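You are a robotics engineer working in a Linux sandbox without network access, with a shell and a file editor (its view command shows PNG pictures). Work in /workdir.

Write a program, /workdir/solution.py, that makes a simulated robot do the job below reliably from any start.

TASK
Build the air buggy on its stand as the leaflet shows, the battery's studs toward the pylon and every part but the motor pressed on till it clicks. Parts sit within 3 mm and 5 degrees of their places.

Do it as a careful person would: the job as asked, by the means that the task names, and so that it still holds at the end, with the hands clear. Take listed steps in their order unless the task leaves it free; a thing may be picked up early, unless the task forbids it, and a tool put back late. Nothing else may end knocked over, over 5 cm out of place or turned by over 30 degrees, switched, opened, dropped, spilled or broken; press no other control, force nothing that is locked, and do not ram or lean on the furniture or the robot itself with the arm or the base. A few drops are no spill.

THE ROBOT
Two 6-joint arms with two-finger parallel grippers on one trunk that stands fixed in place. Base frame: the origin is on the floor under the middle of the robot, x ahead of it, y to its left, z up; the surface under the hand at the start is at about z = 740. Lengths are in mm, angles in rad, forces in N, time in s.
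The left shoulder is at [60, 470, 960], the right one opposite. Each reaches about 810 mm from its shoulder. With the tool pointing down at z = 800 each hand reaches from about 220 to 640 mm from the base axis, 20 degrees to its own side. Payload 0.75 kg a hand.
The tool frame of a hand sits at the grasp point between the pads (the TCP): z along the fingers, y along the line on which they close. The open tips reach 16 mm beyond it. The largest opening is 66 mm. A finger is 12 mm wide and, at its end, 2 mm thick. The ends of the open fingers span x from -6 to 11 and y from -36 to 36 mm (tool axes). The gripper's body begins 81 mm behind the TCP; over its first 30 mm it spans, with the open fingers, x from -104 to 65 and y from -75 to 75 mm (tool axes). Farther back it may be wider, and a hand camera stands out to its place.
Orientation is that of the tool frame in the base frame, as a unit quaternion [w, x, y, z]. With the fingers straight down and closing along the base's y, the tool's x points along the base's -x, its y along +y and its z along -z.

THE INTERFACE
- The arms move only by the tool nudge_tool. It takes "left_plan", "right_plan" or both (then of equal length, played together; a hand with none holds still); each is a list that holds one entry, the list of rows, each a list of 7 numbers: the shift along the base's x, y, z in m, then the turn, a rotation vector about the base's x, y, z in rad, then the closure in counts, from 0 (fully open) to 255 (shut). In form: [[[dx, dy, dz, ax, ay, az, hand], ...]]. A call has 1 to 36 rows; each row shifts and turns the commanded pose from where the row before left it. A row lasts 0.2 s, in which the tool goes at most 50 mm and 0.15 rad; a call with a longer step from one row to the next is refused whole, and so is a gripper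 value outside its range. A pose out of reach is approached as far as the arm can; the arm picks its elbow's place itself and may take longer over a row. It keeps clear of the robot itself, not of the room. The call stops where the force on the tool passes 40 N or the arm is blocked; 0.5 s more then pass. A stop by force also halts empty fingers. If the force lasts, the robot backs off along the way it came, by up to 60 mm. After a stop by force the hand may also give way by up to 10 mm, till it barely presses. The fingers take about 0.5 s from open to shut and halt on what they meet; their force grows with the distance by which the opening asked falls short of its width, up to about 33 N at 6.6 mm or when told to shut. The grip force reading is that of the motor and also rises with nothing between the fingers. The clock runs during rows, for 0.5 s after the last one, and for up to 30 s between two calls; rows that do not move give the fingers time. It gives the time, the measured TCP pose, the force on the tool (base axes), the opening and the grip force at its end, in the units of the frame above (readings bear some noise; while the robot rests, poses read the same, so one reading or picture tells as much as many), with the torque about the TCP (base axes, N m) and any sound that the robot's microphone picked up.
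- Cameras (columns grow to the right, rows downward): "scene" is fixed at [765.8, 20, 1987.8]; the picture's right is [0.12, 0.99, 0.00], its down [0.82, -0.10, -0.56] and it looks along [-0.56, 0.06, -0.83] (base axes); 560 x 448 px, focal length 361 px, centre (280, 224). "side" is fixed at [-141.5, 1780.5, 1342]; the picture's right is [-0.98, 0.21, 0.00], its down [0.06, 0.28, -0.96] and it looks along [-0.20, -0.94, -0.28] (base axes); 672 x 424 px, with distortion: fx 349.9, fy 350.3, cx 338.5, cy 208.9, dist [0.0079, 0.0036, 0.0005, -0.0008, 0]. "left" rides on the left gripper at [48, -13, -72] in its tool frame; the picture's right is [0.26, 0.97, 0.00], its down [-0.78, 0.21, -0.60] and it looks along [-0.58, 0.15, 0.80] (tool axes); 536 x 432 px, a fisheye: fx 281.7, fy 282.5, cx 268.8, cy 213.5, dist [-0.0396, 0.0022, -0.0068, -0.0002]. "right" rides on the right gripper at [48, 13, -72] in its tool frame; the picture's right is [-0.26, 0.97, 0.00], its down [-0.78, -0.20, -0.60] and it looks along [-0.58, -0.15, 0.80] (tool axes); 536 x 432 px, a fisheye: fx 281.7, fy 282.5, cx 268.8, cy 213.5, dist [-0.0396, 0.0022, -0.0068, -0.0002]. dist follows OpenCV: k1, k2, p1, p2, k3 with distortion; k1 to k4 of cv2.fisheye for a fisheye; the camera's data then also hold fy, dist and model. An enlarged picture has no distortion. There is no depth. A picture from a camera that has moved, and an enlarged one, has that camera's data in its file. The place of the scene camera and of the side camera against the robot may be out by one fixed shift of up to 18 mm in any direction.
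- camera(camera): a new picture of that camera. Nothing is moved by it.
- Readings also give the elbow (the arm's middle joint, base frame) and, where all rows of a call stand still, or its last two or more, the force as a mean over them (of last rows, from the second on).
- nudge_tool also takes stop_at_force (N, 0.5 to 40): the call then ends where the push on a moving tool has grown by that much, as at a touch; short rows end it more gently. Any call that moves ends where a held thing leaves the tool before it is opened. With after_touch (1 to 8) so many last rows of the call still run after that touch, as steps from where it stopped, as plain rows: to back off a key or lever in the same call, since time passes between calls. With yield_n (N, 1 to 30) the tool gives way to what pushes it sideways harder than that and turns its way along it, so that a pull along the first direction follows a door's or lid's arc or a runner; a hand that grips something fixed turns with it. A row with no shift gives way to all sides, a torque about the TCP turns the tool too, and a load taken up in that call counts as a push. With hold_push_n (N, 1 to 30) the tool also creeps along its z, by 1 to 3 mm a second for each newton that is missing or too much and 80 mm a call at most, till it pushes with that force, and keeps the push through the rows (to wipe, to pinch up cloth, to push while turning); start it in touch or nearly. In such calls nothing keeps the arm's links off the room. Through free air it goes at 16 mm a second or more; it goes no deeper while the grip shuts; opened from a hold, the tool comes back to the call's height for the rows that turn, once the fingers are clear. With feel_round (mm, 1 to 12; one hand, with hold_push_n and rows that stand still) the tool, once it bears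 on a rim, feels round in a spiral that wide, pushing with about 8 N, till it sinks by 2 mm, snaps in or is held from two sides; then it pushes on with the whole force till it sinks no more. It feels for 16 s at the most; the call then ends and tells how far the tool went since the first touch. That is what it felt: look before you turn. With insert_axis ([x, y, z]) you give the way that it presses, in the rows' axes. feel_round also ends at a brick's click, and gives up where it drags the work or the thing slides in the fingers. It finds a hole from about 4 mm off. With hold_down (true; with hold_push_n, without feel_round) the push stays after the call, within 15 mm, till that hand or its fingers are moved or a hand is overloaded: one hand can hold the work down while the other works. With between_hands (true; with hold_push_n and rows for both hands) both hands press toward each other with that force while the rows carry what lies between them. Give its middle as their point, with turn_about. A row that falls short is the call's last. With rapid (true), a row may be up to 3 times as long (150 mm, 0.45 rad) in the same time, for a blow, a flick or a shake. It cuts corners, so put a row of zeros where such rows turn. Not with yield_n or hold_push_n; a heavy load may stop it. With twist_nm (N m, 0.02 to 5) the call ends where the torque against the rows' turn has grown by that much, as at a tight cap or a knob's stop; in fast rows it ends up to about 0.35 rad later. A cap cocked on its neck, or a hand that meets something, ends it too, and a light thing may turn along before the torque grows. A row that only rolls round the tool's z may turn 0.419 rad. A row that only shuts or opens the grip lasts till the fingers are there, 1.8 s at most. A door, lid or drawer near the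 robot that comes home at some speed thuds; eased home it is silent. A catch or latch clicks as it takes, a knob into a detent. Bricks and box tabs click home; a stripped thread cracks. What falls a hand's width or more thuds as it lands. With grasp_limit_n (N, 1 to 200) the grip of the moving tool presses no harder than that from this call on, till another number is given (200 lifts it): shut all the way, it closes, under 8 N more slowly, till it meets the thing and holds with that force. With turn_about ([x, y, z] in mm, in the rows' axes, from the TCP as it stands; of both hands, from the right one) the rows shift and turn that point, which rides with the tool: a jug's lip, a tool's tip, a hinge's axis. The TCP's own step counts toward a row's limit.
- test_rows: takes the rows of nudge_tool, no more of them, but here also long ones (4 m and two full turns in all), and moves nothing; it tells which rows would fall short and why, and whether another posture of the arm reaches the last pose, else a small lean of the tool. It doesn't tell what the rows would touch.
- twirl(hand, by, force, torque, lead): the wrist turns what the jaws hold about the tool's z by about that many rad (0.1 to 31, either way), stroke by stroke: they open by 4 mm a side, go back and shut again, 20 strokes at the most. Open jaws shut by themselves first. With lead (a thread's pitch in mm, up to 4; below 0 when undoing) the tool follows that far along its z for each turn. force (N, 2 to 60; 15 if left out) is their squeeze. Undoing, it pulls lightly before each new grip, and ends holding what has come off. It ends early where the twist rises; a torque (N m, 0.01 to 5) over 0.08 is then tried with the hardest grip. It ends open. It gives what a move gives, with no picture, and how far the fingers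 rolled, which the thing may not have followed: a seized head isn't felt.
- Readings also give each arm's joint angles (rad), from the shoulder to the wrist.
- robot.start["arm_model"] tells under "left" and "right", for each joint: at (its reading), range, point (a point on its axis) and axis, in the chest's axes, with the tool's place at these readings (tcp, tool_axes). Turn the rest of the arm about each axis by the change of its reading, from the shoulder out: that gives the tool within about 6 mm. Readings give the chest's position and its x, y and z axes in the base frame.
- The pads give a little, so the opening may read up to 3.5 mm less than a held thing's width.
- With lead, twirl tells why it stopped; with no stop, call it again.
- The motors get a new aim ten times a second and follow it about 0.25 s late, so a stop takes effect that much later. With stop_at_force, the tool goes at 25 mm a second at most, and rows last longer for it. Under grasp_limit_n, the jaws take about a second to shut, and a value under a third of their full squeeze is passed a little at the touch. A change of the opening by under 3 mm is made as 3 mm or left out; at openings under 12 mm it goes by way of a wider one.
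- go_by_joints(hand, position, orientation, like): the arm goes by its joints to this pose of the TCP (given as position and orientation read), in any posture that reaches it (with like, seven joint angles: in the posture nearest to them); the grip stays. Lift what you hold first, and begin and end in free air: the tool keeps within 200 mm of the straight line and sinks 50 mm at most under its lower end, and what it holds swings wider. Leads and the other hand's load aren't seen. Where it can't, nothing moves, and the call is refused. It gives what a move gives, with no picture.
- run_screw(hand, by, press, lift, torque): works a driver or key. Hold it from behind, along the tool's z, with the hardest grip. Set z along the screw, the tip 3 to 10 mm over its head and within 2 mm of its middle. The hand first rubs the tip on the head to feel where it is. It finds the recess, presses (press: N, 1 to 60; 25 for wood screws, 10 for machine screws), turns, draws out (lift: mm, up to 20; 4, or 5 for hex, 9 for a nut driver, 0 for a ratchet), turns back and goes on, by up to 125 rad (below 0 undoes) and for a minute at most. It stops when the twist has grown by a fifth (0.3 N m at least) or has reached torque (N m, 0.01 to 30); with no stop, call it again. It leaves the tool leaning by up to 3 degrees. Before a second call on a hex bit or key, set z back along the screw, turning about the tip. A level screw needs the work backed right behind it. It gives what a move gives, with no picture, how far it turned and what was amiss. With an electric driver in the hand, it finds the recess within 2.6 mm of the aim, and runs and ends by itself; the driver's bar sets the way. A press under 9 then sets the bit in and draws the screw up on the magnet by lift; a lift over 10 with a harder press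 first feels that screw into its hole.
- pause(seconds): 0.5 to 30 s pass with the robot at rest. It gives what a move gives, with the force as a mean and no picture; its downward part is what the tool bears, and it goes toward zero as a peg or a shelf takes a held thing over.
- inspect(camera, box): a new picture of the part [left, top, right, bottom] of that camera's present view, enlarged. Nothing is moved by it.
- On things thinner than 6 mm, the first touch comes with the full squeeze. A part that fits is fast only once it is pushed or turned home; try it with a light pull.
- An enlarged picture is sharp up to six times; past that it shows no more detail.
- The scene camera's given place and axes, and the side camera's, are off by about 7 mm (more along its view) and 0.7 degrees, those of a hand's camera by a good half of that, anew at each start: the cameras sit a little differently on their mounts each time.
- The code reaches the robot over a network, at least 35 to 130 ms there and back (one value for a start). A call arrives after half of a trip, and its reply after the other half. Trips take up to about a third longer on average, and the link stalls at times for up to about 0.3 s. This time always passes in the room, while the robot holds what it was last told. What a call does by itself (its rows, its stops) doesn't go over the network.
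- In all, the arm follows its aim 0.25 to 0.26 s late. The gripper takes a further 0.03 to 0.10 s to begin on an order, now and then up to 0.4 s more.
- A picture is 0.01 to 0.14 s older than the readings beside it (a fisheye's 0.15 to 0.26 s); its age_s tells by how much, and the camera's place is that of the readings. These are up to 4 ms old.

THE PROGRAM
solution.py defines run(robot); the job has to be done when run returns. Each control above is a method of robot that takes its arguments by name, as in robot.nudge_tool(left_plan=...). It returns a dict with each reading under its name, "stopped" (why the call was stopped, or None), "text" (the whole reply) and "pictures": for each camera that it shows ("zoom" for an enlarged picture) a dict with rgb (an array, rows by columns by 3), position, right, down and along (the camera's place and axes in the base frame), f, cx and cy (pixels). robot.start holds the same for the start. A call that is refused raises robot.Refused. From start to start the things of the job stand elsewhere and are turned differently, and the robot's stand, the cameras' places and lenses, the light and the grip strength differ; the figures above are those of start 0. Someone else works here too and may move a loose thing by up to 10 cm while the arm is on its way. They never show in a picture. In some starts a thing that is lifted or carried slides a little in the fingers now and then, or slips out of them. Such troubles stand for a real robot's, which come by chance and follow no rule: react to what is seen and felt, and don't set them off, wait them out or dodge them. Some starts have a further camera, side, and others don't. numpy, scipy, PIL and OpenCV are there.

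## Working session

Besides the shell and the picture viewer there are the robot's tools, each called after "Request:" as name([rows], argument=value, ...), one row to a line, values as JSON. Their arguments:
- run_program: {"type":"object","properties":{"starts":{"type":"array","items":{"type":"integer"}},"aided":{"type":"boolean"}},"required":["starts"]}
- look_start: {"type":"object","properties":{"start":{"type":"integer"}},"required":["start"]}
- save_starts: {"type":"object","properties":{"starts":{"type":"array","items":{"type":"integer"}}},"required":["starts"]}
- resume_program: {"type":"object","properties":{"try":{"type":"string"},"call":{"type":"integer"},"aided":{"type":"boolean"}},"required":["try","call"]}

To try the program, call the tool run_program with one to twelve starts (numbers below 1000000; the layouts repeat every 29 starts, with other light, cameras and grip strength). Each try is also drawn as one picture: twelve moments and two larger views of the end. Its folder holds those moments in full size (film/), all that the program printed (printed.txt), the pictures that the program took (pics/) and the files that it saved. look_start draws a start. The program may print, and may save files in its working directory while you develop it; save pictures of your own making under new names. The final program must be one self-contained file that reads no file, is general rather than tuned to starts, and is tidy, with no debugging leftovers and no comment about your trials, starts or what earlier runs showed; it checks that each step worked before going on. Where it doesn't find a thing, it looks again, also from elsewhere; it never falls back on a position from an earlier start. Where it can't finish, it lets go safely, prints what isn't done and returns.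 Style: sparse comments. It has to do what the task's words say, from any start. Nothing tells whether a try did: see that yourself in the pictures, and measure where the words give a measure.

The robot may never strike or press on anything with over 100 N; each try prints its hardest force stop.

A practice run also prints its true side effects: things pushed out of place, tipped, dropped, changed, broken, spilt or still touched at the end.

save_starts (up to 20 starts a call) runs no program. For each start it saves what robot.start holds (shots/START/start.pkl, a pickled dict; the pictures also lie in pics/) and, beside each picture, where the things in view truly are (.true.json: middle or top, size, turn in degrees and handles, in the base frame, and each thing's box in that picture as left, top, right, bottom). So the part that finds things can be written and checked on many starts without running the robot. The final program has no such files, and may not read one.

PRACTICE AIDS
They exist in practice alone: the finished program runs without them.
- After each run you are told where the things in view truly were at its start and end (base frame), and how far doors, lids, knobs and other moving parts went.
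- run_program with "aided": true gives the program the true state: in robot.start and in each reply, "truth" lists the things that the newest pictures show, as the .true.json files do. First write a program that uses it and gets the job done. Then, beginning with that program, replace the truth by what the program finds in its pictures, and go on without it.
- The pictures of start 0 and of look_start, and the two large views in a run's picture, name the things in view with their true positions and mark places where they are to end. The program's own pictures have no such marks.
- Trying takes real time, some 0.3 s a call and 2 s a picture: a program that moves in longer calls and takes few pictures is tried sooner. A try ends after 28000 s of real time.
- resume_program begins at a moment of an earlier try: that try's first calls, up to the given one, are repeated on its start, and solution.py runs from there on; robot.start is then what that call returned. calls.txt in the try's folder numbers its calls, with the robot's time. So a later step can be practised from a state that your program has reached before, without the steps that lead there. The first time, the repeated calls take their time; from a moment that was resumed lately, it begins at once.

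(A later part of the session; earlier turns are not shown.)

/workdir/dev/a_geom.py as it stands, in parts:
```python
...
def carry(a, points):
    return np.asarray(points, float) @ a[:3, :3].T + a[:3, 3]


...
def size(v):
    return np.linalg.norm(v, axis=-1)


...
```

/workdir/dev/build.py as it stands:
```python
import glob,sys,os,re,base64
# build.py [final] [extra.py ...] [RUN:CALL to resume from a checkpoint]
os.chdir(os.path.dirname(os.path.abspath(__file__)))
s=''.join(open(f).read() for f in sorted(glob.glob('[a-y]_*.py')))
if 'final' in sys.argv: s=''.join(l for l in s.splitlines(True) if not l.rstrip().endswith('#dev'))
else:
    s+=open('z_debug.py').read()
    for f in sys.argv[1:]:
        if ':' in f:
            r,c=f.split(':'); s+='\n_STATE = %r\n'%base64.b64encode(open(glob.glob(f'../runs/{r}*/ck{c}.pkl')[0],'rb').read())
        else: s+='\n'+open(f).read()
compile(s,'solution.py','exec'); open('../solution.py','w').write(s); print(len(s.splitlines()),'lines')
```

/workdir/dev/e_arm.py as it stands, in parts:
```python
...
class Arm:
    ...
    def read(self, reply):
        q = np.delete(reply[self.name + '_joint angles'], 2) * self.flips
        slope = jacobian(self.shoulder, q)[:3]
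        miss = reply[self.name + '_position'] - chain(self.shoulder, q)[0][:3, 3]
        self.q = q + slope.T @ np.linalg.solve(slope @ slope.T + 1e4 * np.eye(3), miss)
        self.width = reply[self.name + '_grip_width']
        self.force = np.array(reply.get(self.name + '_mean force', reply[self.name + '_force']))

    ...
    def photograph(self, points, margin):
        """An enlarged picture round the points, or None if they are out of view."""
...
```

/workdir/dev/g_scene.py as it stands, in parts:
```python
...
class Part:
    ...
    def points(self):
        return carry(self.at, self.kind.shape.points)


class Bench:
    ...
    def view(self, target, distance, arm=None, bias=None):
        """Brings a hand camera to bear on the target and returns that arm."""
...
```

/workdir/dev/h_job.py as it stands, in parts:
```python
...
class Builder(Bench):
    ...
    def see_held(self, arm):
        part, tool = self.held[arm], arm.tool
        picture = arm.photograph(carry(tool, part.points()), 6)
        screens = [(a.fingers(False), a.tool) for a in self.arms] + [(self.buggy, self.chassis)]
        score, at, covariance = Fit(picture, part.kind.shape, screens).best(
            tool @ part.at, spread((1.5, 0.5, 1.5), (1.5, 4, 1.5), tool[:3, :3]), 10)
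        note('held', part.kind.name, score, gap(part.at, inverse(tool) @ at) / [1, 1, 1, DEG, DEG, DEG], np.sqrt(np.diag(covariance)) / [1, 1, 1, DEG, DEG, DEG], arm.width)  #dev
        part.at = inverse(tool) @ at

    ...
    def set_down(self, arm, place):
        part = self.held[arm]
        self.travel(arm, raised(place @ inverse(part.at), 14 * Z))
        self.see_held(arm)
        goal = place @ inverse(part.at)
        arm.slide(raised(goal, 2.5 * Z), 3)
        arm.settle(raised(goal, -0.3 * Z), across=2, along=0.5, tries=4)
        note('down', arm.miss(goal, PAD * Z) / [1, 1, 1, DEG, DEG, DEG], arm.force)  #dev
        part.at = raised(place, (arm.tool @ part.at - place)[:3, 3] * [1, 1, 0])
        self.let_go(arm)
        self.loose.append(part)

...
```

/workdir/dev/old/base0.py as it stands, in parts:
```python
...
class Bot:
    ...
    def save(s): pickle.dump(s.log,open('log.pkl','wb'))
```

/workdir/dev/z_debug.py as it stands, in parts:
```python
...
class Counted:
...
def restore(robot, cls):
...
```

Request:
resume_program(try="018_start0", call=241)

```text
start 0: the program ran to its end; ended at 1608 s after 665 calls; force stops 0; side effects: none; picture: runs/022_start0/film.png
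truly, at the start (base frame, mm): buggy motor middle [450.0, -130.0, 780.0], turned 0.0 degrees; buggy wheel middle [335.0, 277.0, 786.0], turned -90.0 degrees; buggy wheel middle [335.0, 201.0, 786.0], turned -90.0 degrees; buggy wheel middle [397.0, 277.0, 786.0], turned -90.0 degrees; buggy wheel middle [397.0, 201.0, 786.0], turned -90.0 degrees; motor pylon middle [520.0, -140.0, 791.0], turned -90.0 degrees; motor clamp middle [450.0, -215.0, 773.0], turned -90.0 degrees; buggy propeller middle [520.0, -220.0, 785.0], turned -90.0 degrees; purple block battery middle [375.0, -145.0, 774.0], turned -90.0 degrees; buggy cab middle [500.0, 240.0, 788.0], turned -90.0 degrees; roof beacon middle [385.0, -225.0, 783.0], turned -90.0 degrees; buggy switch middle [315.0, -140.0, 780.0], turned -90.0 degrees; buggy bumper middle [320.0, -215.0, 772.0], turned 0.0 degrees; front right axle middle [398.0, -33.0, 787.0], turned to 0.0 degrees (shut 0.0, open 360.0); buggy chassis middle [430.0, 18.0, 795.0], turned -90.0 degrees; rear right axle middle [398.0, 83.0, 787.0], turned to 0.0 degrees (shut 0.0, open 360.0)
truly, at the end (base frame, mm): buggy motor middle [433.0, 92.0, 852.0], turned -1.0 degrees; buggy wheel middle [470.0, -34.0, 787.0], turned 83.0 degrees; buggy wheel middle [392.0, -32.0, 787.0], turned 89.0 degrees; buggy wheel middle [395.0, 84.0, 787.0], turned -91.0 degrees; buggy wheel middle [468.0, 82.0, 787.0], turned -91.0 degrees; motor pylon middle [432.0, 87.0, 824.0], turned -91.0 degrees; motor clamp middle [429.0, 87.0, 855.0], turned 89.0 degrees; buggy propeller middle [318.0, -31.0, 773.0], turned -47.0 degrees; purple block battery middle [430.0, 25.0, 806.0], turned -91.0 degrees; buggy cab middle [430.0, 25.0, 821.0], turned -91.0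 degrees; roof beacon middle [385.0, -225.0, 783.0], turned -90.0 degrees; buggy switch middle [429.0, -29.0, 812.0], turned 89.0 degrees; buggy bumper middle [428.0, -64.0, 804.0], turned -91.0 degrees; front right axle middle [397.0, -32.0, 787.0], turned to 22.2 degrees (shut 0.0, open 360.0); buggy chassis middle [430.0, 19.0, 795.0], turned -91.0 degrees; air buggy board middle [425.0, 25.0, 768.0], turned -90.0 degrees
truly, parts that move: front right axle turns from 0 (shut) to 360 (open) degrees: 0 at the start, 0 to 22.4 on the way, 22.2 at the end; rear right axle turns from 0 (shut) to 360 (open) degrees: 0 at the start, -6.3 to 0 on the way, -6.2 at the end; front left axle turns from 0 (shut) to 360 (open) degrees: 0 at the start, -6 to 11.8 on the way, -2.2 at the end
```

```bash
cd /workdir && ./lg 022 ' in |chain|CHECKPOINT .* hover|lifted|at grip' 130 | sed 's/ [0-9]*s\]/]/'
```

```text
[241 p0] CHECKPOINT 241 wheel
[241 p0] plan wheel 6.46
[248 p1] see wheel 0.57 [0.02 -0.02 -0.51 -0.26 -0.41 -0.07]
[253 p1] shut 40.90 42
[257 p2] held wheel 0.51 [-1.39 0.49 -1.33 -0.15 0.97 0.15] [0.09 0.02 0.05 0.79 0.19 0.23] 40.90
[257 p2] plan wheel 6.79
[262 p3] buggy 0.71 [0.15 -0.12 -0.08 -0.16 0.73 -0.71] [0.9 0.2 0.23 0.23 0.36 0.47]
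[264 p4] held wheel 0.58 [1.36 0.03 1.84 -0.08 0.08 0.] [0.08 0.02 0.04 0.73 0.18 0.21] 40.90
[273 p4] steady right 30.00 [-2.22 0.18 0.73 0.03 0.11 1.01] [0.5 0.8 23.1]
[275 p5] buggy 0.68 [-0.01 0.01 -0.25 -0.15 -0.04 -0.65] [0.87 0.19 0.18 0.18 0.21 0.47]
[277 p6] held wheel 0.55 [-0.37 -0.27 -0.19 0.14 -0.17 -0.02] [0.08 0.02 0.04 0.74 0.19 0.22] 40.90
[290 p6] bear 4 1.31 [-0.02 -0.83 -0.61] [-0.03 0.01 0.09] [-3. 0.5 1.3]
[291 p6] bear 7 0.11 [-0.01 -0.45 -0.2] [-0.05 -0.12 0.32] [-5.6 -1.2 0.3]
[292 p6] bear 10 -0.59 [-0.01 -0.17 -0.28] [0.34 -0.37 0.04] [-11.4 1.8 1.7]
[293 p6] bear 13 -1.34 [0.01 0.44 -0.1] [0.53 -0.39 0.09] [-13.3 0.1 1.2]
[294 p6] bear 16 -2.14 [0.02 1.61 -0.25] [0.93 -0.81 -0.31] [-14.1 2.6 1.3]
[295 p6] TEXT heard: snap
[295 p6] bear 18 -3.21 [0.02 1.74 -0.11] [1.16 -1.17 -0.9] [-17.5 7.6 1.9]
[298 p7] buggy 0.67 [-0.09 0.28 -0.16 -0.48 -0.3 0.1] [0.91 0.26 0.23 0.26 0.24 0.68]
[300 p8] held wheel 0.56 [0.28 0.25 -0.18 -0.15 -0.99 -0.32] [0.08 0.02 0.04 0.74 0.18 0.22] 40.90
[300 p8] seated 1 -1.61 [0.01 0.59 0.26] [0.7 -0.32 -0.43] [-0.76 -1.1 1.01]
[306 p8] CHECKPOINT 306 wheel
[306 p8] plan wheel 7.29
[312 p9] see wheel 0.81 [0.81 0.07 -0.35 0.26 -0.17 -0.08]
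[317 p9] shut 40.50 42
[321 p10] held wheel 0.71 [0.12 -0.45 -0.04 -0.08 0.05 -0.17] [0.05 0.05 0.16 1.23 0.07 0.1] 40.50
[321 p10] plan wheel 7.28
[324 p11] held wheel 0.71 [0.43 0.04 -0.28 -0.07 -0.1 -0.01] [0.08 0.05 0.17 0.08 1.29 0.1] 40.50
[330 p11] down [-0.19 0.24 -0.68 0.16 -0.03 0.06] [-0.6 1.8 7.4]
[333 p11] plan wheel 1.24
[340 p12] see wheel 0.80 [-0.03 -1.37 0.47 -0.21 -0.14 -0.18]
[353 p12] shut 40.20 42
[357 p13] held wheel 0.74 [0.16 -0.22 -0.82 -0.02 -0.16 0.07] [0.07 0.05 0.16 0.08 1.29 0.1] 40.20
[357 p13] plan wheel 1.63
[360 p14] buggy 0.82 [0.26 0.05 -0.04 -0.14 -0.09 1.08] [0.04 0.03 0.09 0.11 0.17 0.05]
[362 p15] held wheel 0.70 [-0.32 0.04 0.79 0.01 -0.01 -0.03] [0.05 0.08 0.15 1.31 0.09 0.11] 40.20
[376 p15] steady left 15.00 [-1.05 1.48 -1.19 0.19 0.34 0.29] [-0.5 2.4 21.5]
[378 p16] buggy 0.83 [0.63 0.22 0.19 -0.03 0.02 1.02] [0.04 0.03 0.08 0.09 0.16 0.05]
[380 p17] held wheel 0.69 [0.02 0.17 0.02 0.01 -0.07 -0.11] [0.05 0.09 0.16 1.31 0.09 0.11] 40.20
[391 p17] bear 4 6.03 [-0. 0.6 0.42] [0.22 -0.01 0.15] [4.4 -0.3 -0.3]
[392 p17] bear 7 5.66 [-0. 0.81 0.33] [0.41 0.17 -0.] [6.5 -3.4 0.3]
[393 p17] bear 10 4.53 [-0. 1.61 0.05] [0.78 0.16 -0.16] [9. -3.1 0.1]
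[394 p17] bear 13 4.18 [-0. 2.16 -0.24] [0.77 0.45 -0.4] [12.4 -5.2 0.]
[397 p18] buggy 0.77 [-0.17 0.81 -0.11 -0.04 -0.14 0.16] [0.04 0.03 0.09 0.1 0.14 0.04]
[399 p19] held wheel 0.64 [-0.04 0.08 -0.02 0.09 0.06 -0.12] [0.05 0.09 0.16 1.31 0.14 0.12] 40.20
[399 p19] seated 0 3.50 [0. 0.46 -0.82] [0.71 -0.18 -1.41] [1.07 0.86 0.18]
[405 p19] CHECKPOINT 405 battery
[405 p19] plan battery 2.64
[411 p20] see battery 0.94 [0.28 0.43 -0.31 0.26 -0.03 0.09]
[419 p20] shut 25.30 26.50
[423 p21] held battery 0.77 [-0.77 -0.45 -1.12 -0.17 0.02 -0.12] [0.06 0.09 0.07 0.09 0.18 0.08] 25.30
[423 p21] plan battery 3.24
[426 p22] buggy 0.62 [-0.14 0.48 -0.15 -0.07 0.08 0.12] [0.06 0.05 0.1 0.09 0.17 0.07]
[428 p23] held battery 0.78 [0.78 0.38 0.89 0.05 0.03 0.18] [0.06 0.09 0.07 0.09 0.18 0.08] 25.30
[431 p24] buggy 0.61 [-0.49 0.85 -0.27 -0.06 0.18 0.15] [0.07 0.05 0.1 0.09 0.16 0.07]
[433 p25] held battery 0.78 [-0.26 -0.42 -0.53 0.05 -0.07 -0.01] [0.06 0.1 0.07 0.1 0.18 0.08] 25.30
[458 p25] bear 4 5.93 [-1.23 0.23 -0.01] [-0.18 0.1 0.2] [-0.8 -1.5 9.1]
[459 p25] bear 7 4.22 [-1.21 0.19 -0.] [-0.28 -0.03 0.26] [-1.7 -2.4 11.]
[460 p25] TEXT heard: snap
[460 p25] bear 10 0.70 [-1.3 0.43 -0.01] [-0.27 -0.06 0.41] [2.6 2.7 12.7]
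[463 p26] buggy 0.59 [0.21 0.5 -0.02 -0. 0.06 0.03] [0.06 0.05 0.1 0.09 0.16 0.07]
[465 p27] held battery 0.87 [0.04 0.44 0.3 -0.05 -0.15 -0.02] [0.07 0.11 0.08 0.1 0.2 0.08] 25.30
[465 p27] seated 1 0.27 [-0.02 -0.14 0.] [-0.33 -0.22 0.1] [0.69 0.82 1.09]
[468 p27] CHECKPOINT 468 cab
[468 p27] plan cab 0.34
[474 p28] see cab 0.79 [0.41 -1.02 0.67 -0.01 -0.01 -0.03]
[482 p28] shut 36.00 37.30
[486 p29] held cab 0.81 [0.13 0.28 -0.51 -0.06 0.07 -0.24] [0.06 0.05 0.07 0.08 0.09 0.09] 36.00
[486 p29] plan cab 0.28
[489 p30] buggy 0.76 [-0.08 0.95 0.45 -0.05 -0.07 0.1] [0.08 0.03 0.12 0.11 0.15 0.07]
[491 p31] held cab 0.76 [0.05 -0.07 0.42 -0.01 0.15 -0.05] [0.06 0.05 0.07 0.09 0.11 0.08] 36.00
[494 p32] buggy 0.77 [-0.32 0.77 0.41 -0.09 -0.04 0.05] [0.07 0.03 0.11 0.1 0.14 0.07]
[496 p33] held cab 0.76 [0.64 -0.03 0.48 -0.02 0.04 -0.03] [0.06 0.05 0.08 0.09 0.11 0.08] 36.00
[504 p33] bear 4 6.49 [-1.1 0.3 -0.] [0.06 0.17 -0.06] [-0.6 0.6 9.2]
[505 p33] bear 7 6.15 [-1.07 0.14 -0.] [0.08 0.06 -0.13] [1.1 -0.9 12.6]
[506 p33] bear 10 0.25 [0.29 -1.26 0.] [-0.4 -0.37 -0.] [-1.2 1.2 8.5]
[507 p33] bear 13 0.08 [-0.08 -1.1 0.] [-0.23 -0.19 -0.06] [2.1 -2. 18.1]
[508 p33] TEXT heard: snap
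[508 p33] bear 16 -0.94 [-0.52 -0.56 0.] [-0.07 -0.02 -0.11] [2.8 -2.7 20.2]
[511 p34] buggy 0.75 [-0.2 0.84 0.24 -0.1 0.08 -0.01] [0.07 0.03 0.09 0.08 0.13 0.06]
[513 p35] held cab 0.76 [-0.64 -0.03 -0.67 0.02 -0.06 -0.04] [0.06 0.05 0.07 0.08 0.11 0.08] 36.00
[513 p35] seated 1 0.29 [-0.04 0.13 -0.] [-0.03 0.01 -0.08] [-3.57 3.46 -3.03]
[516 p35] CHECKPOINT 516 switch
[516 p35] plan switch 0.99
[522 p36] see switch 0.86 [0.47 0.52 0.07 -0.19 -0.18 0.08]
[533 p36] shut 24.80 26
[537 p37] held switch 0.85 [-0.37 -0.27 -0.02 0.13 0.04 0.13] [0.06 0.04 0.09 0.13 0.25 0.11] 24.80
[537 p37] plan switch 0.82
[541 p38] buggy 0.71 [-0.01 1.1 0.12 0.03 -0.18 -0.04] [0.04 0.05 0.12 0.1 0.07 0.06]
[543 p39] held switch 0.83 [0.11 0.09 0.53 -0. 0.04 -0.02] [0.06 0.04 0.09 0.12 0.24 0.12] 24.80
[553 p39] steady left 55.00 [-0.36 0.73 3.51 0.24 -0.52 -0.42] [-0.6 1.3 12.8]
[555 p40] buggy 0.70 [0.12 0.92 -0.15 0. -0.13 -0.02] [0.04 0.05 0.13 0.1 0.07 0.06]
[557 p41] held switch 0.83 [0.19 0.05 -0.46 -0.04 0.01 -0.07] [0.06 0.04 0.09 0.11 0.23 0.11] 24.80
[571 p41] bear 4 9.03 [0.3 0.57 -0.] [0.49 -0.18 0.02] [-3.8 -3.6 3.6]
[572 p41] bear 7 3.43 [0.56 0.55 -0.] [0.57 -0.12 0.13] [2.7 4.1 2.8]
[573 p41] TEXT heard: snap
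[573 p41] bear 10 0.99 [0.11 0.63 -0.] [0.57 0.02 0.31] [4.1 4.1 14.2]
[576 p42] buggy 0.68 [0.26 0.43 -0.24 -0.08 -0.17 -0.47] [0.04 0.06 0.13 0.11 0.07 0.06]
[578 p43] held switch 0.84 [-0.05 0.02 0.29 0.01 0.37 -0.04] [0.06 0.04 0.09 0.12 0.24 0.11] 24.80
[578 p43] seated 1 0.78 [0.02 -0.02 0.] [0.21 -0.11 -0.13] [-1.87 -1.97 -2.04]
[584 p43] CHECKPOINT 584 bumper
[584 p43] plan bumper 0.68
[591 p44] see bumper 0.87 [0.86 0.72 0.15 0.62 0.07 0.06]
[612 p44] shut 12.70 14.00
[616 p45] held bumper 0.73 [-0.49 0.15 -0.39 -0.6 -0.37 -0.11] [0.06 0.16 0.22 0.3 0.29 0.1] 12.70
[616 p45] plan bumper 0.37
[619 p46] buggy 0.72 [0.45 0.29 0.34 0.01 -0.17 -0.51] [0.06 0.08 0.12 0.16 0.11 0.07]
[621 p47] held bumper 0.75 [0.62 0.13 -0.33 0.87 0.82 0.08] [0.1 0.06 0.18 0.33 0.22 0.1] 12.70
[630 p47] steady left 48.00 [0.12 0.98 3.89 0.43 -0.66 -0.44] [-0.7 3.4 22.7]
[632 p48] buggy 0.74 [0.33 0.15 0.2 0.04 -0.12 -0.65] [0.06 0.09 0.12 0.15 0.11 0.06]
[634 p49] held bumper 0.72 [-0.21 0.04 -0.09 -0.53 -0.37 -0.04] [0.14 0.06 0.2 0.3 0.26 0.1] 12.70
[641 p49] bear 4 1.18 [0.02 0.88 -0.] [0.04 0.21 -0.16] [-0.5 1. 2.8]
[642 p49] TEXT heard: snap
[642 p49] bear 7 -0.18 [-0.35 0.48 -0.] [-0.13 0.5 0.17] [3.2 3.7 12.6]
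[645 p50] buggy 0.71 [0.48 -0.21 0.27 -0.01 -0.13 -0.76] [0.06 0.09 0.11 0.17 0.11 0.07]
[647 p51] held bumper 0.75 [0.21 0.05 -0.11 0.16 0.36 0.1] [0.1 0.06 0.18 0.32 0.22 0.11] 12.70
[647 p51] seated 1 -0.01 [0.05 -0.03 0.] [0.03 0.09 0.12] [-0.51 -1.22 -0.19]
[653 p51] CHECKPOINT 653 pylon
[653 p51] plan pylon 0.92
[660 p52] see pylon 0.79 [-0.76 0.42 0.39 -0.06 0.15 0.07]
[665 p52] shut 24.60 25.80
[669 p53] held pylon 0.63 [-0.81 -0.43 -0.33 0.24 0.06 -0.34] [0.04 0.11 0.06 0.09 0.07 0.16] 24.60
[669 p53] plan pylon 0.45
[672 p54] buggy 0.72 [-0.09 -0.95 -0.01 -0.09 -0.21 -0.77] [0.04 0.06 0.07 0.05 0.06 0.05]
[674 p55] held pylon 0.62 [0.18 0.05 0.23 -0.03 -0.4 -0.04] [0.05 0.21 0.06 0.12 0.07 0.16] 24.60
[677 p56] buggy 0.74 [0.06 -1.06 0.15 -0.07 -0.22 -0.76] [0.04 0.06 0.07 0.06 0.06 0.05]
[679 p57] held pylon 0.61 [-0.1 0.08 -0.05 -0.02 -0.03 -0.04] [0.05 0.21 0.06 0.12 0.07 0.17] 24.60
[706 p58] buggy 0.75 [-0.25 -1.1 -0.17 -0.05 -0.18 -0.5] [0.03 0.06 0.04 0.08 0.06 0.05]
[708 p59] held pylon 0.63 [-0.26 -0.12 0.03 -0.01 -0.07 -0.04] [0.08 0.24 0.07 0.12 0.1 0.17] 24.60
[708 p59] seated 0 1.37 [-0.01 -0.71 0.] [0.01 -0.14 0.28] [1.14 1.28 0.31]
[711 p59] pressing left 0.83 [15, 62]
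[720 p59] steady right 62.00 [0.41 0. 3.37 0.1 -0.48 0.2] [0. -0.6 14.8]
[727 p59] press 3 [-0.16 0.49 -2.58 0.42 0.29 0.11] [-3.5 2.6 7.7]
[728 p59] press 6 [0.06 0.17 -2.36 0.31 0.18 0.11] [-0.9 1.7 10.7]
[729 p59] press 9 [0.37 -0.37 -1.94 0.17 0.08 0.03] [-1.6 2.5 14.4]
[730 p59] TEXT heard: snap
[730 p59] press 12 [0.59 -0.59 -1.21 0.1 0.04 0.14] [-0.1 -0.4 16.4]
[736 p59] CHECKPOINT 736 motor
[736 p59] plan motor 5.01
[742 p60] see motor 0.56 [0.05 0.1 0.87 0.55 -0.01 0.18]
[748 p60] shut 18.50 20
[752 p61] held motor 0.56 [-0.25 0.27 -0.16 -1.18 0.26 2.19] [0.05 0.1 0.04 0.09 0.21 0.23] 18.50
[752 p61] plan motor 3.08
[755 p62] buggy 0.75 [-0.23 -0.89 0.01 -0.03 -0.17 -0.53] [0.05 0.07 0.09 0.07 0.07 0.06]
[757 p63] held motor 0.57 [0.21 0.09 -0.03 -0.27 0.03 -0.04] [0.05 0.1 0.04 0.1 0.21 0.22] 18.50
[760 p64] buggy 0.74 [-0.04 -1. 0. -0.04 -0.19 -0.53] [0.05 0.07 0.09 0.07 0.07 0.06]
[762 p65] held motor 0.56 [-0.05 0.17 -0.18 -0.06 0.02 0.02] [0.05 0.1 0.04 0.1 0.21 0.22] 18.50
[777 p66] buggy 0.72 [-0.4 -0.96 0.08 -0.06 -0.27 -0.17] [0.05 0.07 0.07 0.08 0.07 0.06]
[779 p67] held motor 0.56 [0.31 -0.1 -0.1 -0.12 0.04 -0.01] [0.05 0.16 0.06 0.1 0.23 0.21] 18.30
[779 p67] seated 0 0.88 [-1. 0.63 -0.01] [0.07 -0.23 0.26] [2.59 2.96 -0.28]
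[782 p67] CHECKPOINT 782 clamp
[782 p67] plan clamp 1.07
[788 p68] see clamp 0.80 [1.01 2.31 0.01 -0.02 0.36 0.11]
[795 p68] shut 30.20 31
[799 p69] held clamp 0.82 [0.06 -0.18 -0.01 0.09 -0.15 0.19] [0.03 0.11 0.04 0.13 0.09 0.17] 30.20
[799 p69] plan clamp 0.68
[804 p70] buggy 0.72 [0.41 -0.36 -0.08 -0.04 -0.04 0.46] [0.05 0.08 0.1 0.06 0.06 0.06]
[806 p71] held clamp 0.80 [0.34 0.09 0.14 0.03 0.09 -0.05] [0.03 0.12 0.04 0.18 0.09 0.17] 30.20
[809 p72] buggy 0.70 [0.48 -0.24 -0.13 -0.04 -0.14 0.48] [0.05 0.07 0.09 0.07 0.07 0.06]
[811 p73] held clamp 0.76 [-0.11 -0.05 0.12 -0.02 -0.02 0.07] [0.03 0.12 0.05 0.22 0.1 0.17] 30.20
[823 p74] buggy 0.70 [0.59 0.14 0.08 -0.05 -0.19 -0.42] [0.04 0.07 0.08 0.08 0.07 0.05]
[825 p75] held clamp 0.83 [-0.03 0.07 -0.3 0.02 -0.01 -0.03] [0.03 0.12 0.05 0.21 0.1 0.19] 30.20
[825 p75] seated 0 1.81 [-0.27 0.26 -0.] [-0.28 -0. -0.28] [0.99 0.66 -0.36]
[828 p75] pressing left 0.47 [15, 55]
[837 p75] steady right 55.00 [0.16 -0.85 4.6 -0.21 -0.36 0.71] [2.4 1. 16.5]
[844 p75] press 3 [0.76 0.74 -1.01 0.08 0. -0.08] [-3.5 2.2 10.1]
[845 p75] press 6 [1.28 0.41 -0.59 0.01 -0.09 -0.13] [-5.2 3.8 10.7]
[846 p75] press 9 [2.63 0.39 0.21 -0.01 -0.1 -0.03] [-4.2 3.2 13.9]
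[847 p75] press 12 [2.39 0.54 0.39 0.11 0.02 -0.04] [-1.5 2.3 18.2]
[848 p75] press 15 [2.58 0.54 0.6 0.09 -0.01 -0.03] [-1.6 2.5 19.8]
[849 p75] press 18 [2.79 0.41 0.7 -0.04 0.1 -0.07] [0. 0.4 24.5]
[850 p75] press 21 [3.99 0.96 1.52 0.02 0.05 0.09] [-1.4 -0.5 27.]
[851 p75] press 24 [4.29 0.96 1.73 -0.01 0.02 0.11] [-0.4 0.6 28.3]
[852 p75] press 27 [4.5 1.04 2.02 -0.07 0.11 0.21] [-0.3 1.2 32.5]
[853 p75] press 30 [5.03 1.06 2.53 0.01 -0.1 0.1] [-1.7 1.3 32.5]
[859 p75] CHECKPOINT 859 propeller
[859 p75] plan propeller 7.84
[864 p76] see propeller 0.87 [0.77 1.17 -2.06 0.14 -1.34 0.09]
[884 p76] shut 10.40 12.40
[888 p77] held propeller 0.24 [-0.53 -0.05 -0.93 -0.31 0.09 -0.04] [0.3 0.17 0.46 0.65 0.63 0.97] 10.50
[888 p77] plan propeller 7.84
[891 p78] held propeller 0.26 [0.36 0.04 0.41 -0.08 -0.06 0.] [0.27 0.21 0.43 0.56 0.74 0.96] 10.40
[896 p78] down [-0.11 0.74 0.73 0.31 -0.26 0.13] [-2.2 -3.9 0.9]
[899 p78] plan propeller 1.84
[906 p79] see propeller 0.30 [-0.96 -2.91 -0.23 0.28 -0.14 -0.42]
[906 p79] TROUBLE the propeller is not where it was
```

View /workdir/runs/022_start0/film.png

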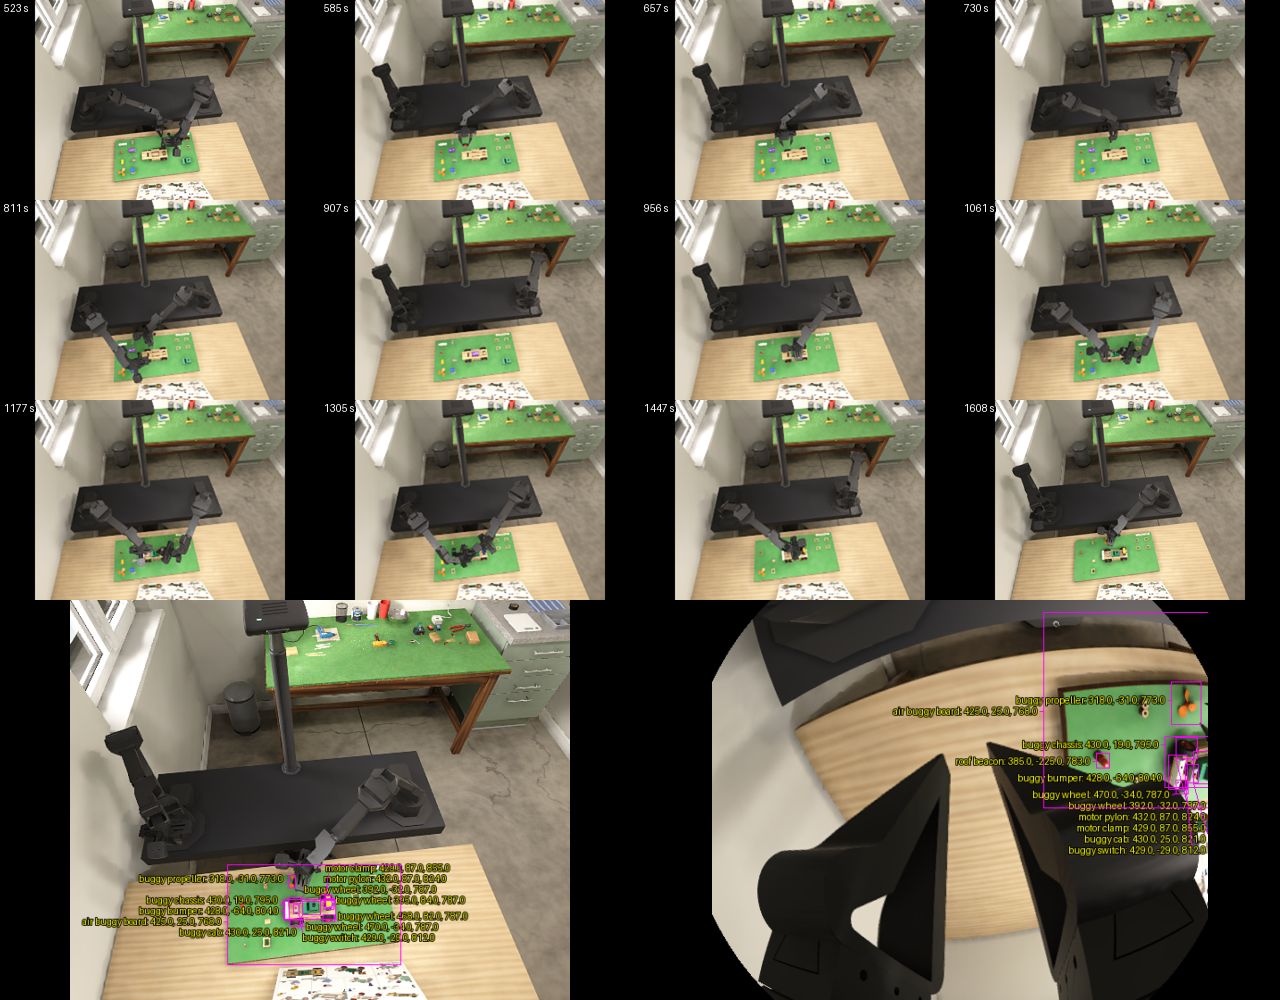

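```bash
cd /workdir && cat sheet.py | head -20; python sheet.py 022 4 380 9 12 14 15 16 17 18 70; ./lg 022 'xxxx' 130 | sed 's/ [0-9]*s\]/]/' | awk '/^\[38[0-9]|^\[39[0-4]|^\[81[1-9]|^\[82[0-2]/' 
```

```text
import sys,glob
from PIL import Image
# sheet.py run cols size idx...   (idx: n or a-b, or a file name)
d=glob.glob(f'/workdir/runs/{sys.argv[1]}*')[0]; cols=int(sys.argv[2]); sz=int(sys.argv[3]); F=[]
for a in sys.argv[4:]:
    if a[0].isdigit() and '.' not in a:
        lo,hi=(a.split('-')*2)[:2]; F+=[f'{d}/f{i:03d}.jpg' for i in range(int(lo),int(hi)+1)]
    else: F+=sorted(glob.glob(f'{d}/{a}'))
ims=[Image.open(f).convert('RGB') for f in F if glob.glob(f)]; ims=[i.resize((sz,int(sz*i.height/i.width)),Image.LANCZOS) for i in ims]; h=max(i.height for i in ims)
M=Image.new('RGB',(sz*cols,h*((len(ims)+cols-1)//cols)))
for k,i in enumerate(ims): M.paste(i,((k%cols)*sz,(k//cols)*h))
M.save('/workdir/pics/a.png')
[380 p17] held wheel 0.69 [0.02 0.17 0.02 0.01 -0.07 -0.11] [0.05 0.09 0.16 1.31 0.09 0.11] 40.20
[380 p17] CHECKPOINT 380 hover
[381 p17] in 13.49 [-0. 0.3 0.65] [0.34 0.14 -0.16] [1.7 0.4 2.4]
[382 p17] in 12.58 [-0.01 0.46 0.72] [0.34 -0.1 -0.29] [-2.2 -1.6 2.9]
[383 p17] in 10.15 [-0. -1.98 0.46] [0.21 -0.43 -0.19] [2.1 1.2 -2.1]
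[384 p17] in 10.06 [-0. -1.98 0.37] [0.21 -0.44 -0.2] [4.3 3.4 -1.3]
[385 p17] in 9.39 [-0. -1.13 0.57] [-0.22 -0.36 -0.44] [4. 4. -2.4]
[386 p17] in 8.57 [-0.01 -0.25 0.86] [0.03 -0.42 -0.4] [9.4 6. -1.2]
[387 p17] in 7.11 [-0.01 1.13 0.75] [0.44 -0.16 -0.23] [9.5 5.7 -1.2]
[388 p17] in 6.95 [-0.01 1.24 0.76] [0.56 -0.2 -0.16] [5.1 3.7 -1.9]
[389 p17] in 6.72 [-0.01 1.09 0.74] [0.44 -0.22 0.06] [9.8 5.4 -1.9]
[390 p17] in 6.47 [-0. 0.37 0.43] [0.31 -0.18 -0.03] [7.2 4.3 -1.2]
[391 p17] bear 4 6.03 [-0. 0.6 0.42] [0.22 -0.01 0.15] [4.4 -0.3 -0.3]
[392 p17] bear 7 5.66 [-0. 0.81 0.33] [0.41 0.17 -0.] [6.5 -3.4 0.3]
[393 p17] bear 10 4.53 [-0. 1.61 0.05] [0.78 0.16 -0.16] [9. -3.1 0.1]
[394 p17] bear 13 4.18 [-0. 2.16 -0.24] [0.77 0.45 -0.4] [12.4 -5.2 0.]
[811 p73] held clamp 0.76 [-0.11 -0.05 0.12 -0.02 -0.02 0.07] [0.03 0.12 0.05 0.22 0.1 0.17] 30.20
[811 p73] CHECKPOINT 811 hover
[812 p73] in 6.85 [0.02 0.58 -0.] [-0.05 -0.05 0.21] [-5.4 -5.7 0.3]
[813 p73] in 7.59 [-2.27 -1.04 -0.01] [-0.42 0.35 0.47] [-5. -4.5 0.7]
[814 p73] in 4.09 [-0.03 0.24 -0.] [-0.19 0.16 0.04] [0. -0.2 0.7]
[815 p73] in 3.88 [0.28 0.23 0.] [-0.18 0.16 -0.06] [-0.5 0.2 1.1]
[816 p73] in 1.69 [-0.13 0.6 -0.] [0.02 -0.13 0.35] [-4.4 -5.9 3.7]
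[817 p73] in 1.47 [-1.17 -0.81 -0.] [-0.35 0.29 0.55] [-3.6 -4.3 4.]
[818 p73] in 1.57 [-1.32 -0.96 -0.01] [-0.48 0.31 0.44] [-3. -4.2 3.7]
[819 p73] in 1.47 [-1.32 -0.79 -0.01] [-0.38 0.35 0.33] [-3.8 -4.7 3.2]
[820 p73] in 1.44 [-1.44 -0.72 -0.01] [-0.38 0.33 0.33] [-2.4 -3.8 4.]
```

View /workdir/pics/a.png

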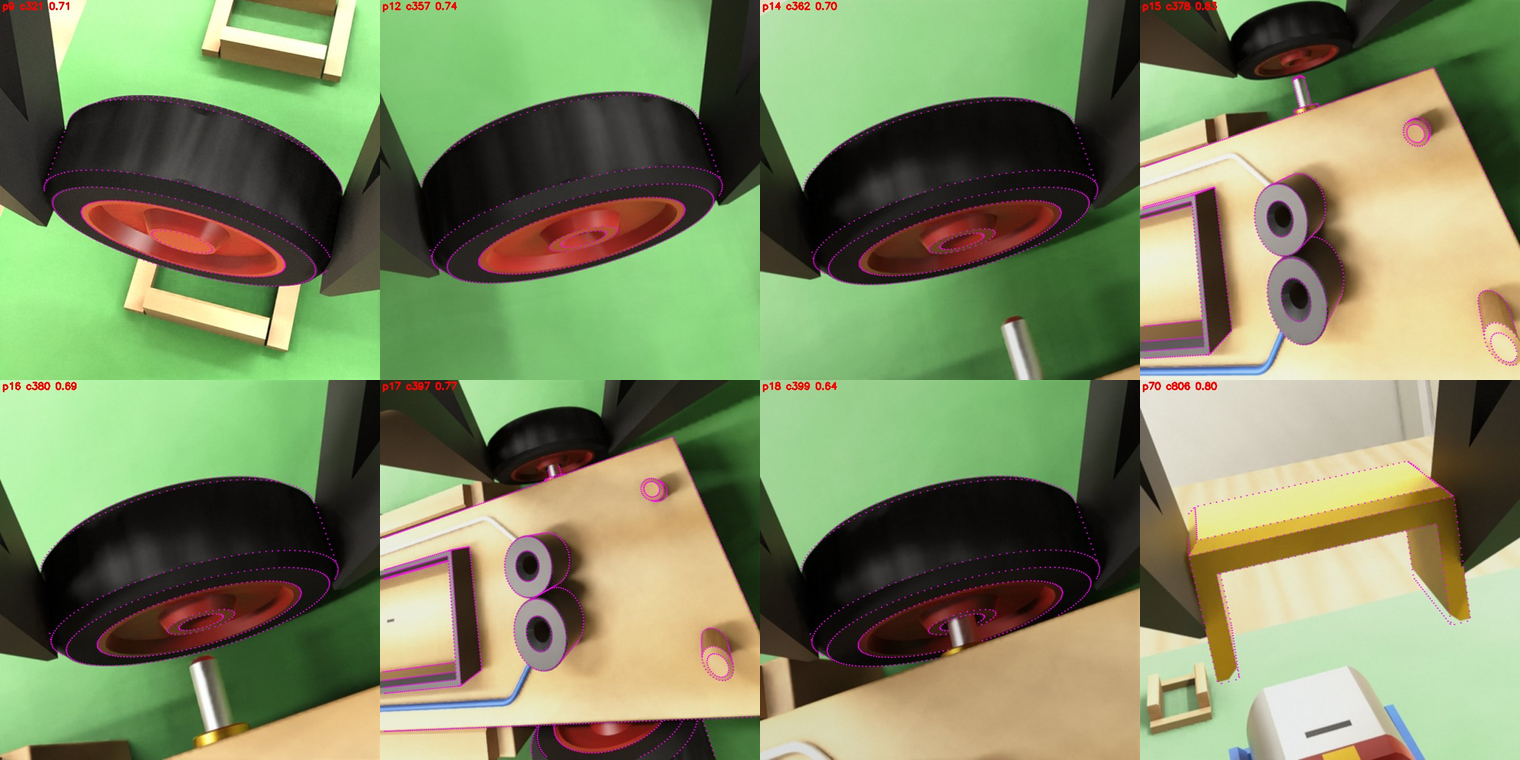

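```bash
cd /workdir && ls runs/022_start0/pics | head -3; ls runs/022_start0/pics | wc -l; cat > raw.py <<'EOF'
import sys,glob,os
from PIL import Image
# raw.py run cols size idx[:x0,y0,x1,y1 in 0..1 of the turned picture]...  (raw zoom pictures, by order of inspect calls)
d=glob.glob(f'/workdir/runs/{sys.argv[1]}*')[0]; cols=int(sys.argv[2]); sz=int(sys.argv[3])
Z=sorted(glob.glob(d+'/pics/*_zoom.png'),key=lambda f:int(os.path.basename(f).split('_')[0])); ims=[]
for a in sys.argv[4:]:
    k,_,c=a.partition(':'); im=Image.open(Z[int(k)]).convert('RGB').rotate(180)
    if c: c=eval(c); im=im.crop((int(c[0]*im.width),int(c[1]*im.height),int(c[2]*im.width),int(c[3]*im.height)))
    ims.append(im.resize((sz,int(sz*im.height/im.width)),Image.LANCZOS))
h=max(i.height for i in ims); M=Image.new('RGB',(sz*cols,h*((len(ims)+cols-1)//cols)))
for k,i in enumerate(ims): M.paste(i,((k%cols)*sz,(k//cols)*h))
M.save('/workdir/pics/a.png')
EOF
python raw.py 022 3 500 16:.2,.4,.9,1 18:.2,.4,.9,1 7 71 73 74
```

```text
288_zoom.json
288_zoom.png
297_zoom.json
158
```

View /workdir/pics/a.png

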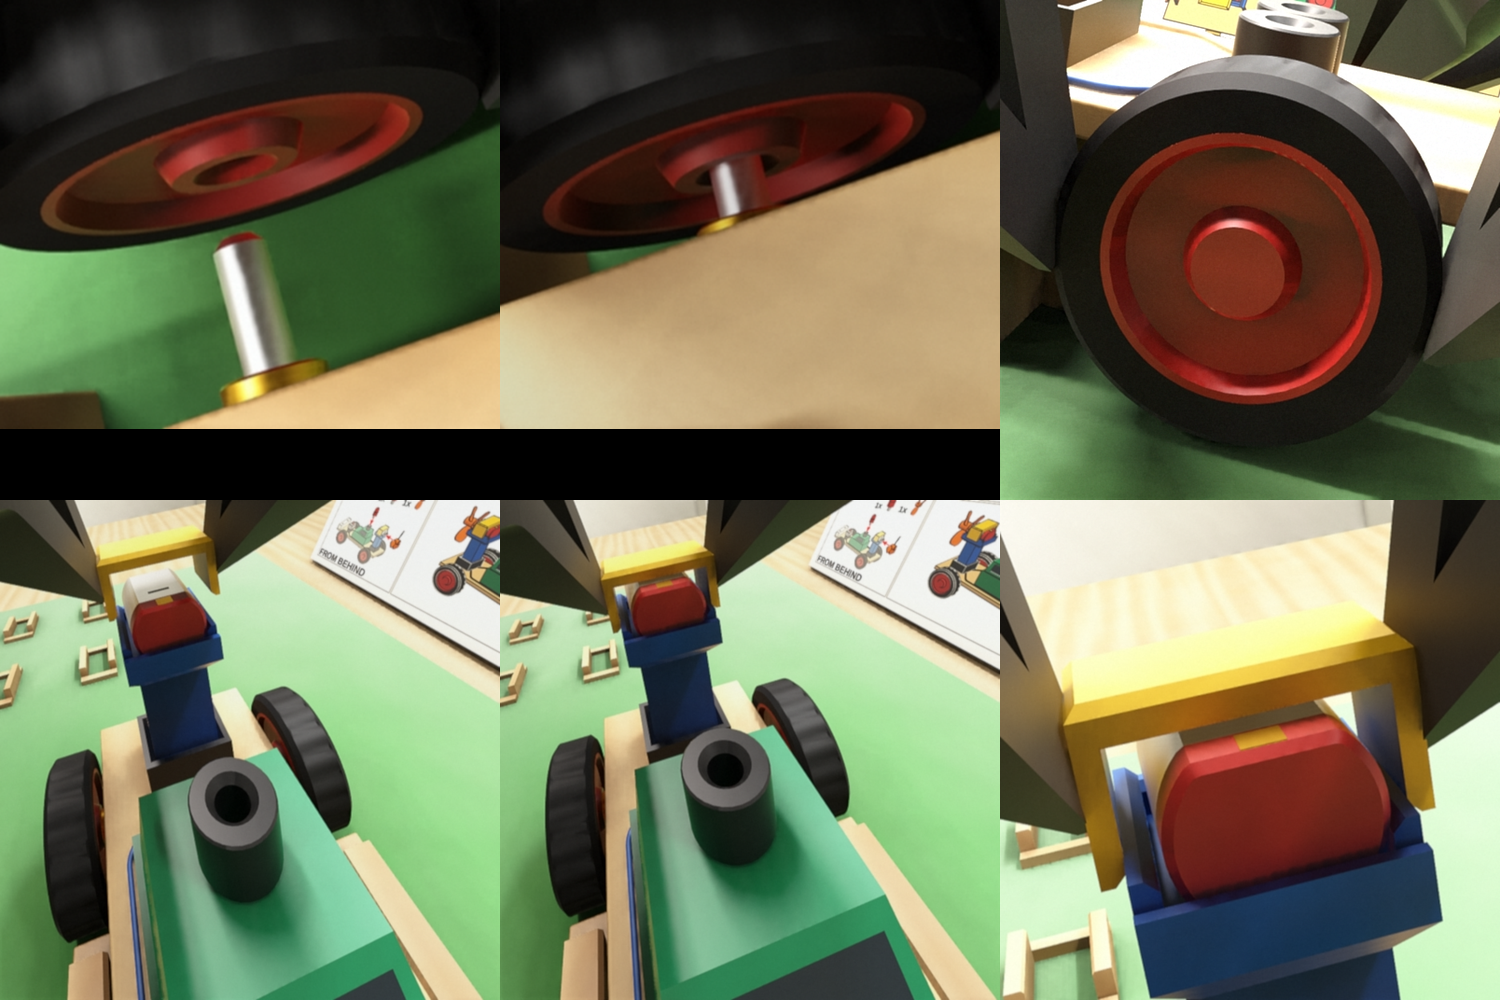

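```bash
cd /workdir/dev && cat > x_see.txt <<'EOF'
def views(b, arm, target, n, distance=130, margin=30):
    visited = []
    for k in range(n):
        def novelty(q):
            return sum(9 * np.exp(-size((q - v) * [2, 2, 2, 1.5, 1.5, 0.6]) ** 2 / 2.5) for v in visited) + 0 * q[:, 0]
        if any(b.view(target, d, arm, novelty) for d in (distance, distance + 30, distance + 70)):
            visited.append(arm.q)
            p = arm.photograph([target], margin)
            _OUT.append((arm.name, p.rgb, p.f, p.centre, p.camera))
_OUT = []
def run(robot):
    robot = Counted(robot)
    b = restore(robot, Builder)
    for arm in b.arms:
        views(b, arm, carry(b.chassis, [0, 62, 55]), 3, 150)
    views(b, b.arms[1], carry(b.chassis, [37, -58, -10]), 2, 160)
    _pickle.dump(_OUT, open('views.pkl', 'wb'))
EOF
sed -i 's/        part, tool = self.held\[arm\], arm.tool\n        picture/XX/' h_job.py
python - <<'EOF'
s=open('h_job.py').read()
s=s.replace('''        part, tool = self.held[arm], arm.tool
        picture = arm.photograph(carry(tool, part.points()), 6)
''','''        part = self.held[arm]
        picture, tool = arm.photograph(carry(arm.tool, part.points()), 6), arm.tool
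''')
open('h_job.py','w').write(s)
EOF
python build.py 022:859 x_see.txt
```

```text
1539 lines
```

Request:
resume_program(try="022_start0", call=859)

```text
start 0: the program ran to its end; ended at 1657 s after 47 calls; force stops 0; side effects: none; picture: runs/023_start0/film.png
truly, at the start (base frame, mm): buggy motor middle [450.0, -130.0, 780.0], turned 0.0 degrees; buggy wheel middle [335.0, 277.0, 786.0], turned -90.0 degrees; buggy wheel middle [335.0, 201.0, 786.0], turned -90.0 degrees; buggy wheel middle [397.0, 277.0, 786.0], turned -90.0 degrees; buggy wheel middle [397.0, 201.0, 786.0], turned -90.0 degrees; motor pylon middle [520.0, -140.0, 791.0], turned -90.0 degrees; motor clamp middle [450.0, -215.0, 773.0], turned -90.0 degrees; buggy propeller middle [520.0, -220.0, 785.0], turned -90.0 degrees; purple block battery middle [375.0, -145.0, 774.0], turned -90.0 degrees; buggy cab middle [500.0, 240.0, 788.0], turned -90.0 degrees; roof beacon middle [385.0, -225.0, 783.0], turned -90.0 degrees; buggy switch middle [315.0, -140.0, 780.0], turned -90.0 degrees; buggy bumper middle [320.0, -215.0, 772.0], turned 0.0 degrees; front right axle middle [398.0, -33.0, 787.0], turned to 0.0 degrees (shut 0.0, open 360.0); buggy chassis middle [430.0, 18.0, 795.0], turned -90.0 degrees; rear right axle middle [398.0, 83.0, 787.0], turned to 0.0 degrees (shut 0.0, open 360.0)
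truly, at the end (base frame, mm): buggy motor middle [433.0, 92.0, 852.0], turned -1.0 degrees; buggy wheel middle [470.0, -34.0, 787.0], turned 83.0 degrees; buggy wheel middle [392.0, -32.0, 787.0], turned 89.0 degrees; buggy wheel middle [395.0, 84.0, 787.0], turned -91.0 degrees; buggy wheel middle [468.0, 82.0, 787.0], turned -91.0 degrees; motor pylon middle [432.0, 87.0, 824.0], turned -91.0 degrees; motor clamp middle [429.0, 87.0, 855.0], turned 89.0 degrees; buggy propeller middle [520.0, -220.0, 785.0], turned -90.0 degrees; purple block battery middle [430.0, 25.0, 806.0], turned -91.0 degrees; buggy cab middle [430.0, 25.0, 821.0], turned -91.0 degrees; roof beacon middle [385.0, -225.0, 783.0], turned -90.0 degrees; buggy switch middle [429.0, -29.0, 812.0], turned 89.0 degrees; buggy bumper middle [428.0, -64.0, 804.0], turned -91.0 degrees; front right axle middle [397.0, -32.0, 787.0], turned to 22.2 degrees (shut 0.0, open 360.0); front left axle middle [461.0, -33.0, 787.0], turned to -2.6 degrees (shut 0.0, open 360.0); buggy chassis middle [430.0, 19.0, 795.0], turned -91.0 degrees
truly, parts that move: front right axle turns from 0 (shut) to 360 (open) degrees: 0 at the start, 0 to 22.4 on the way, 22.2 at the end; rear right axle turns from 0 (shut) to 360 (open) degrees: 0 at the start, -6.2 to 0 on the way, -6.2 at the end; front left axle turns from 0 (shut) to 360 (open) degrees: -2.6 at the start, -2.6 to -2.6 on the way, -2.6 at the end
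```

```bash
cd /workdir && python raw.py 023 4 375 0 1 2 3 4 5 6 7
```

```text
(no output)
```

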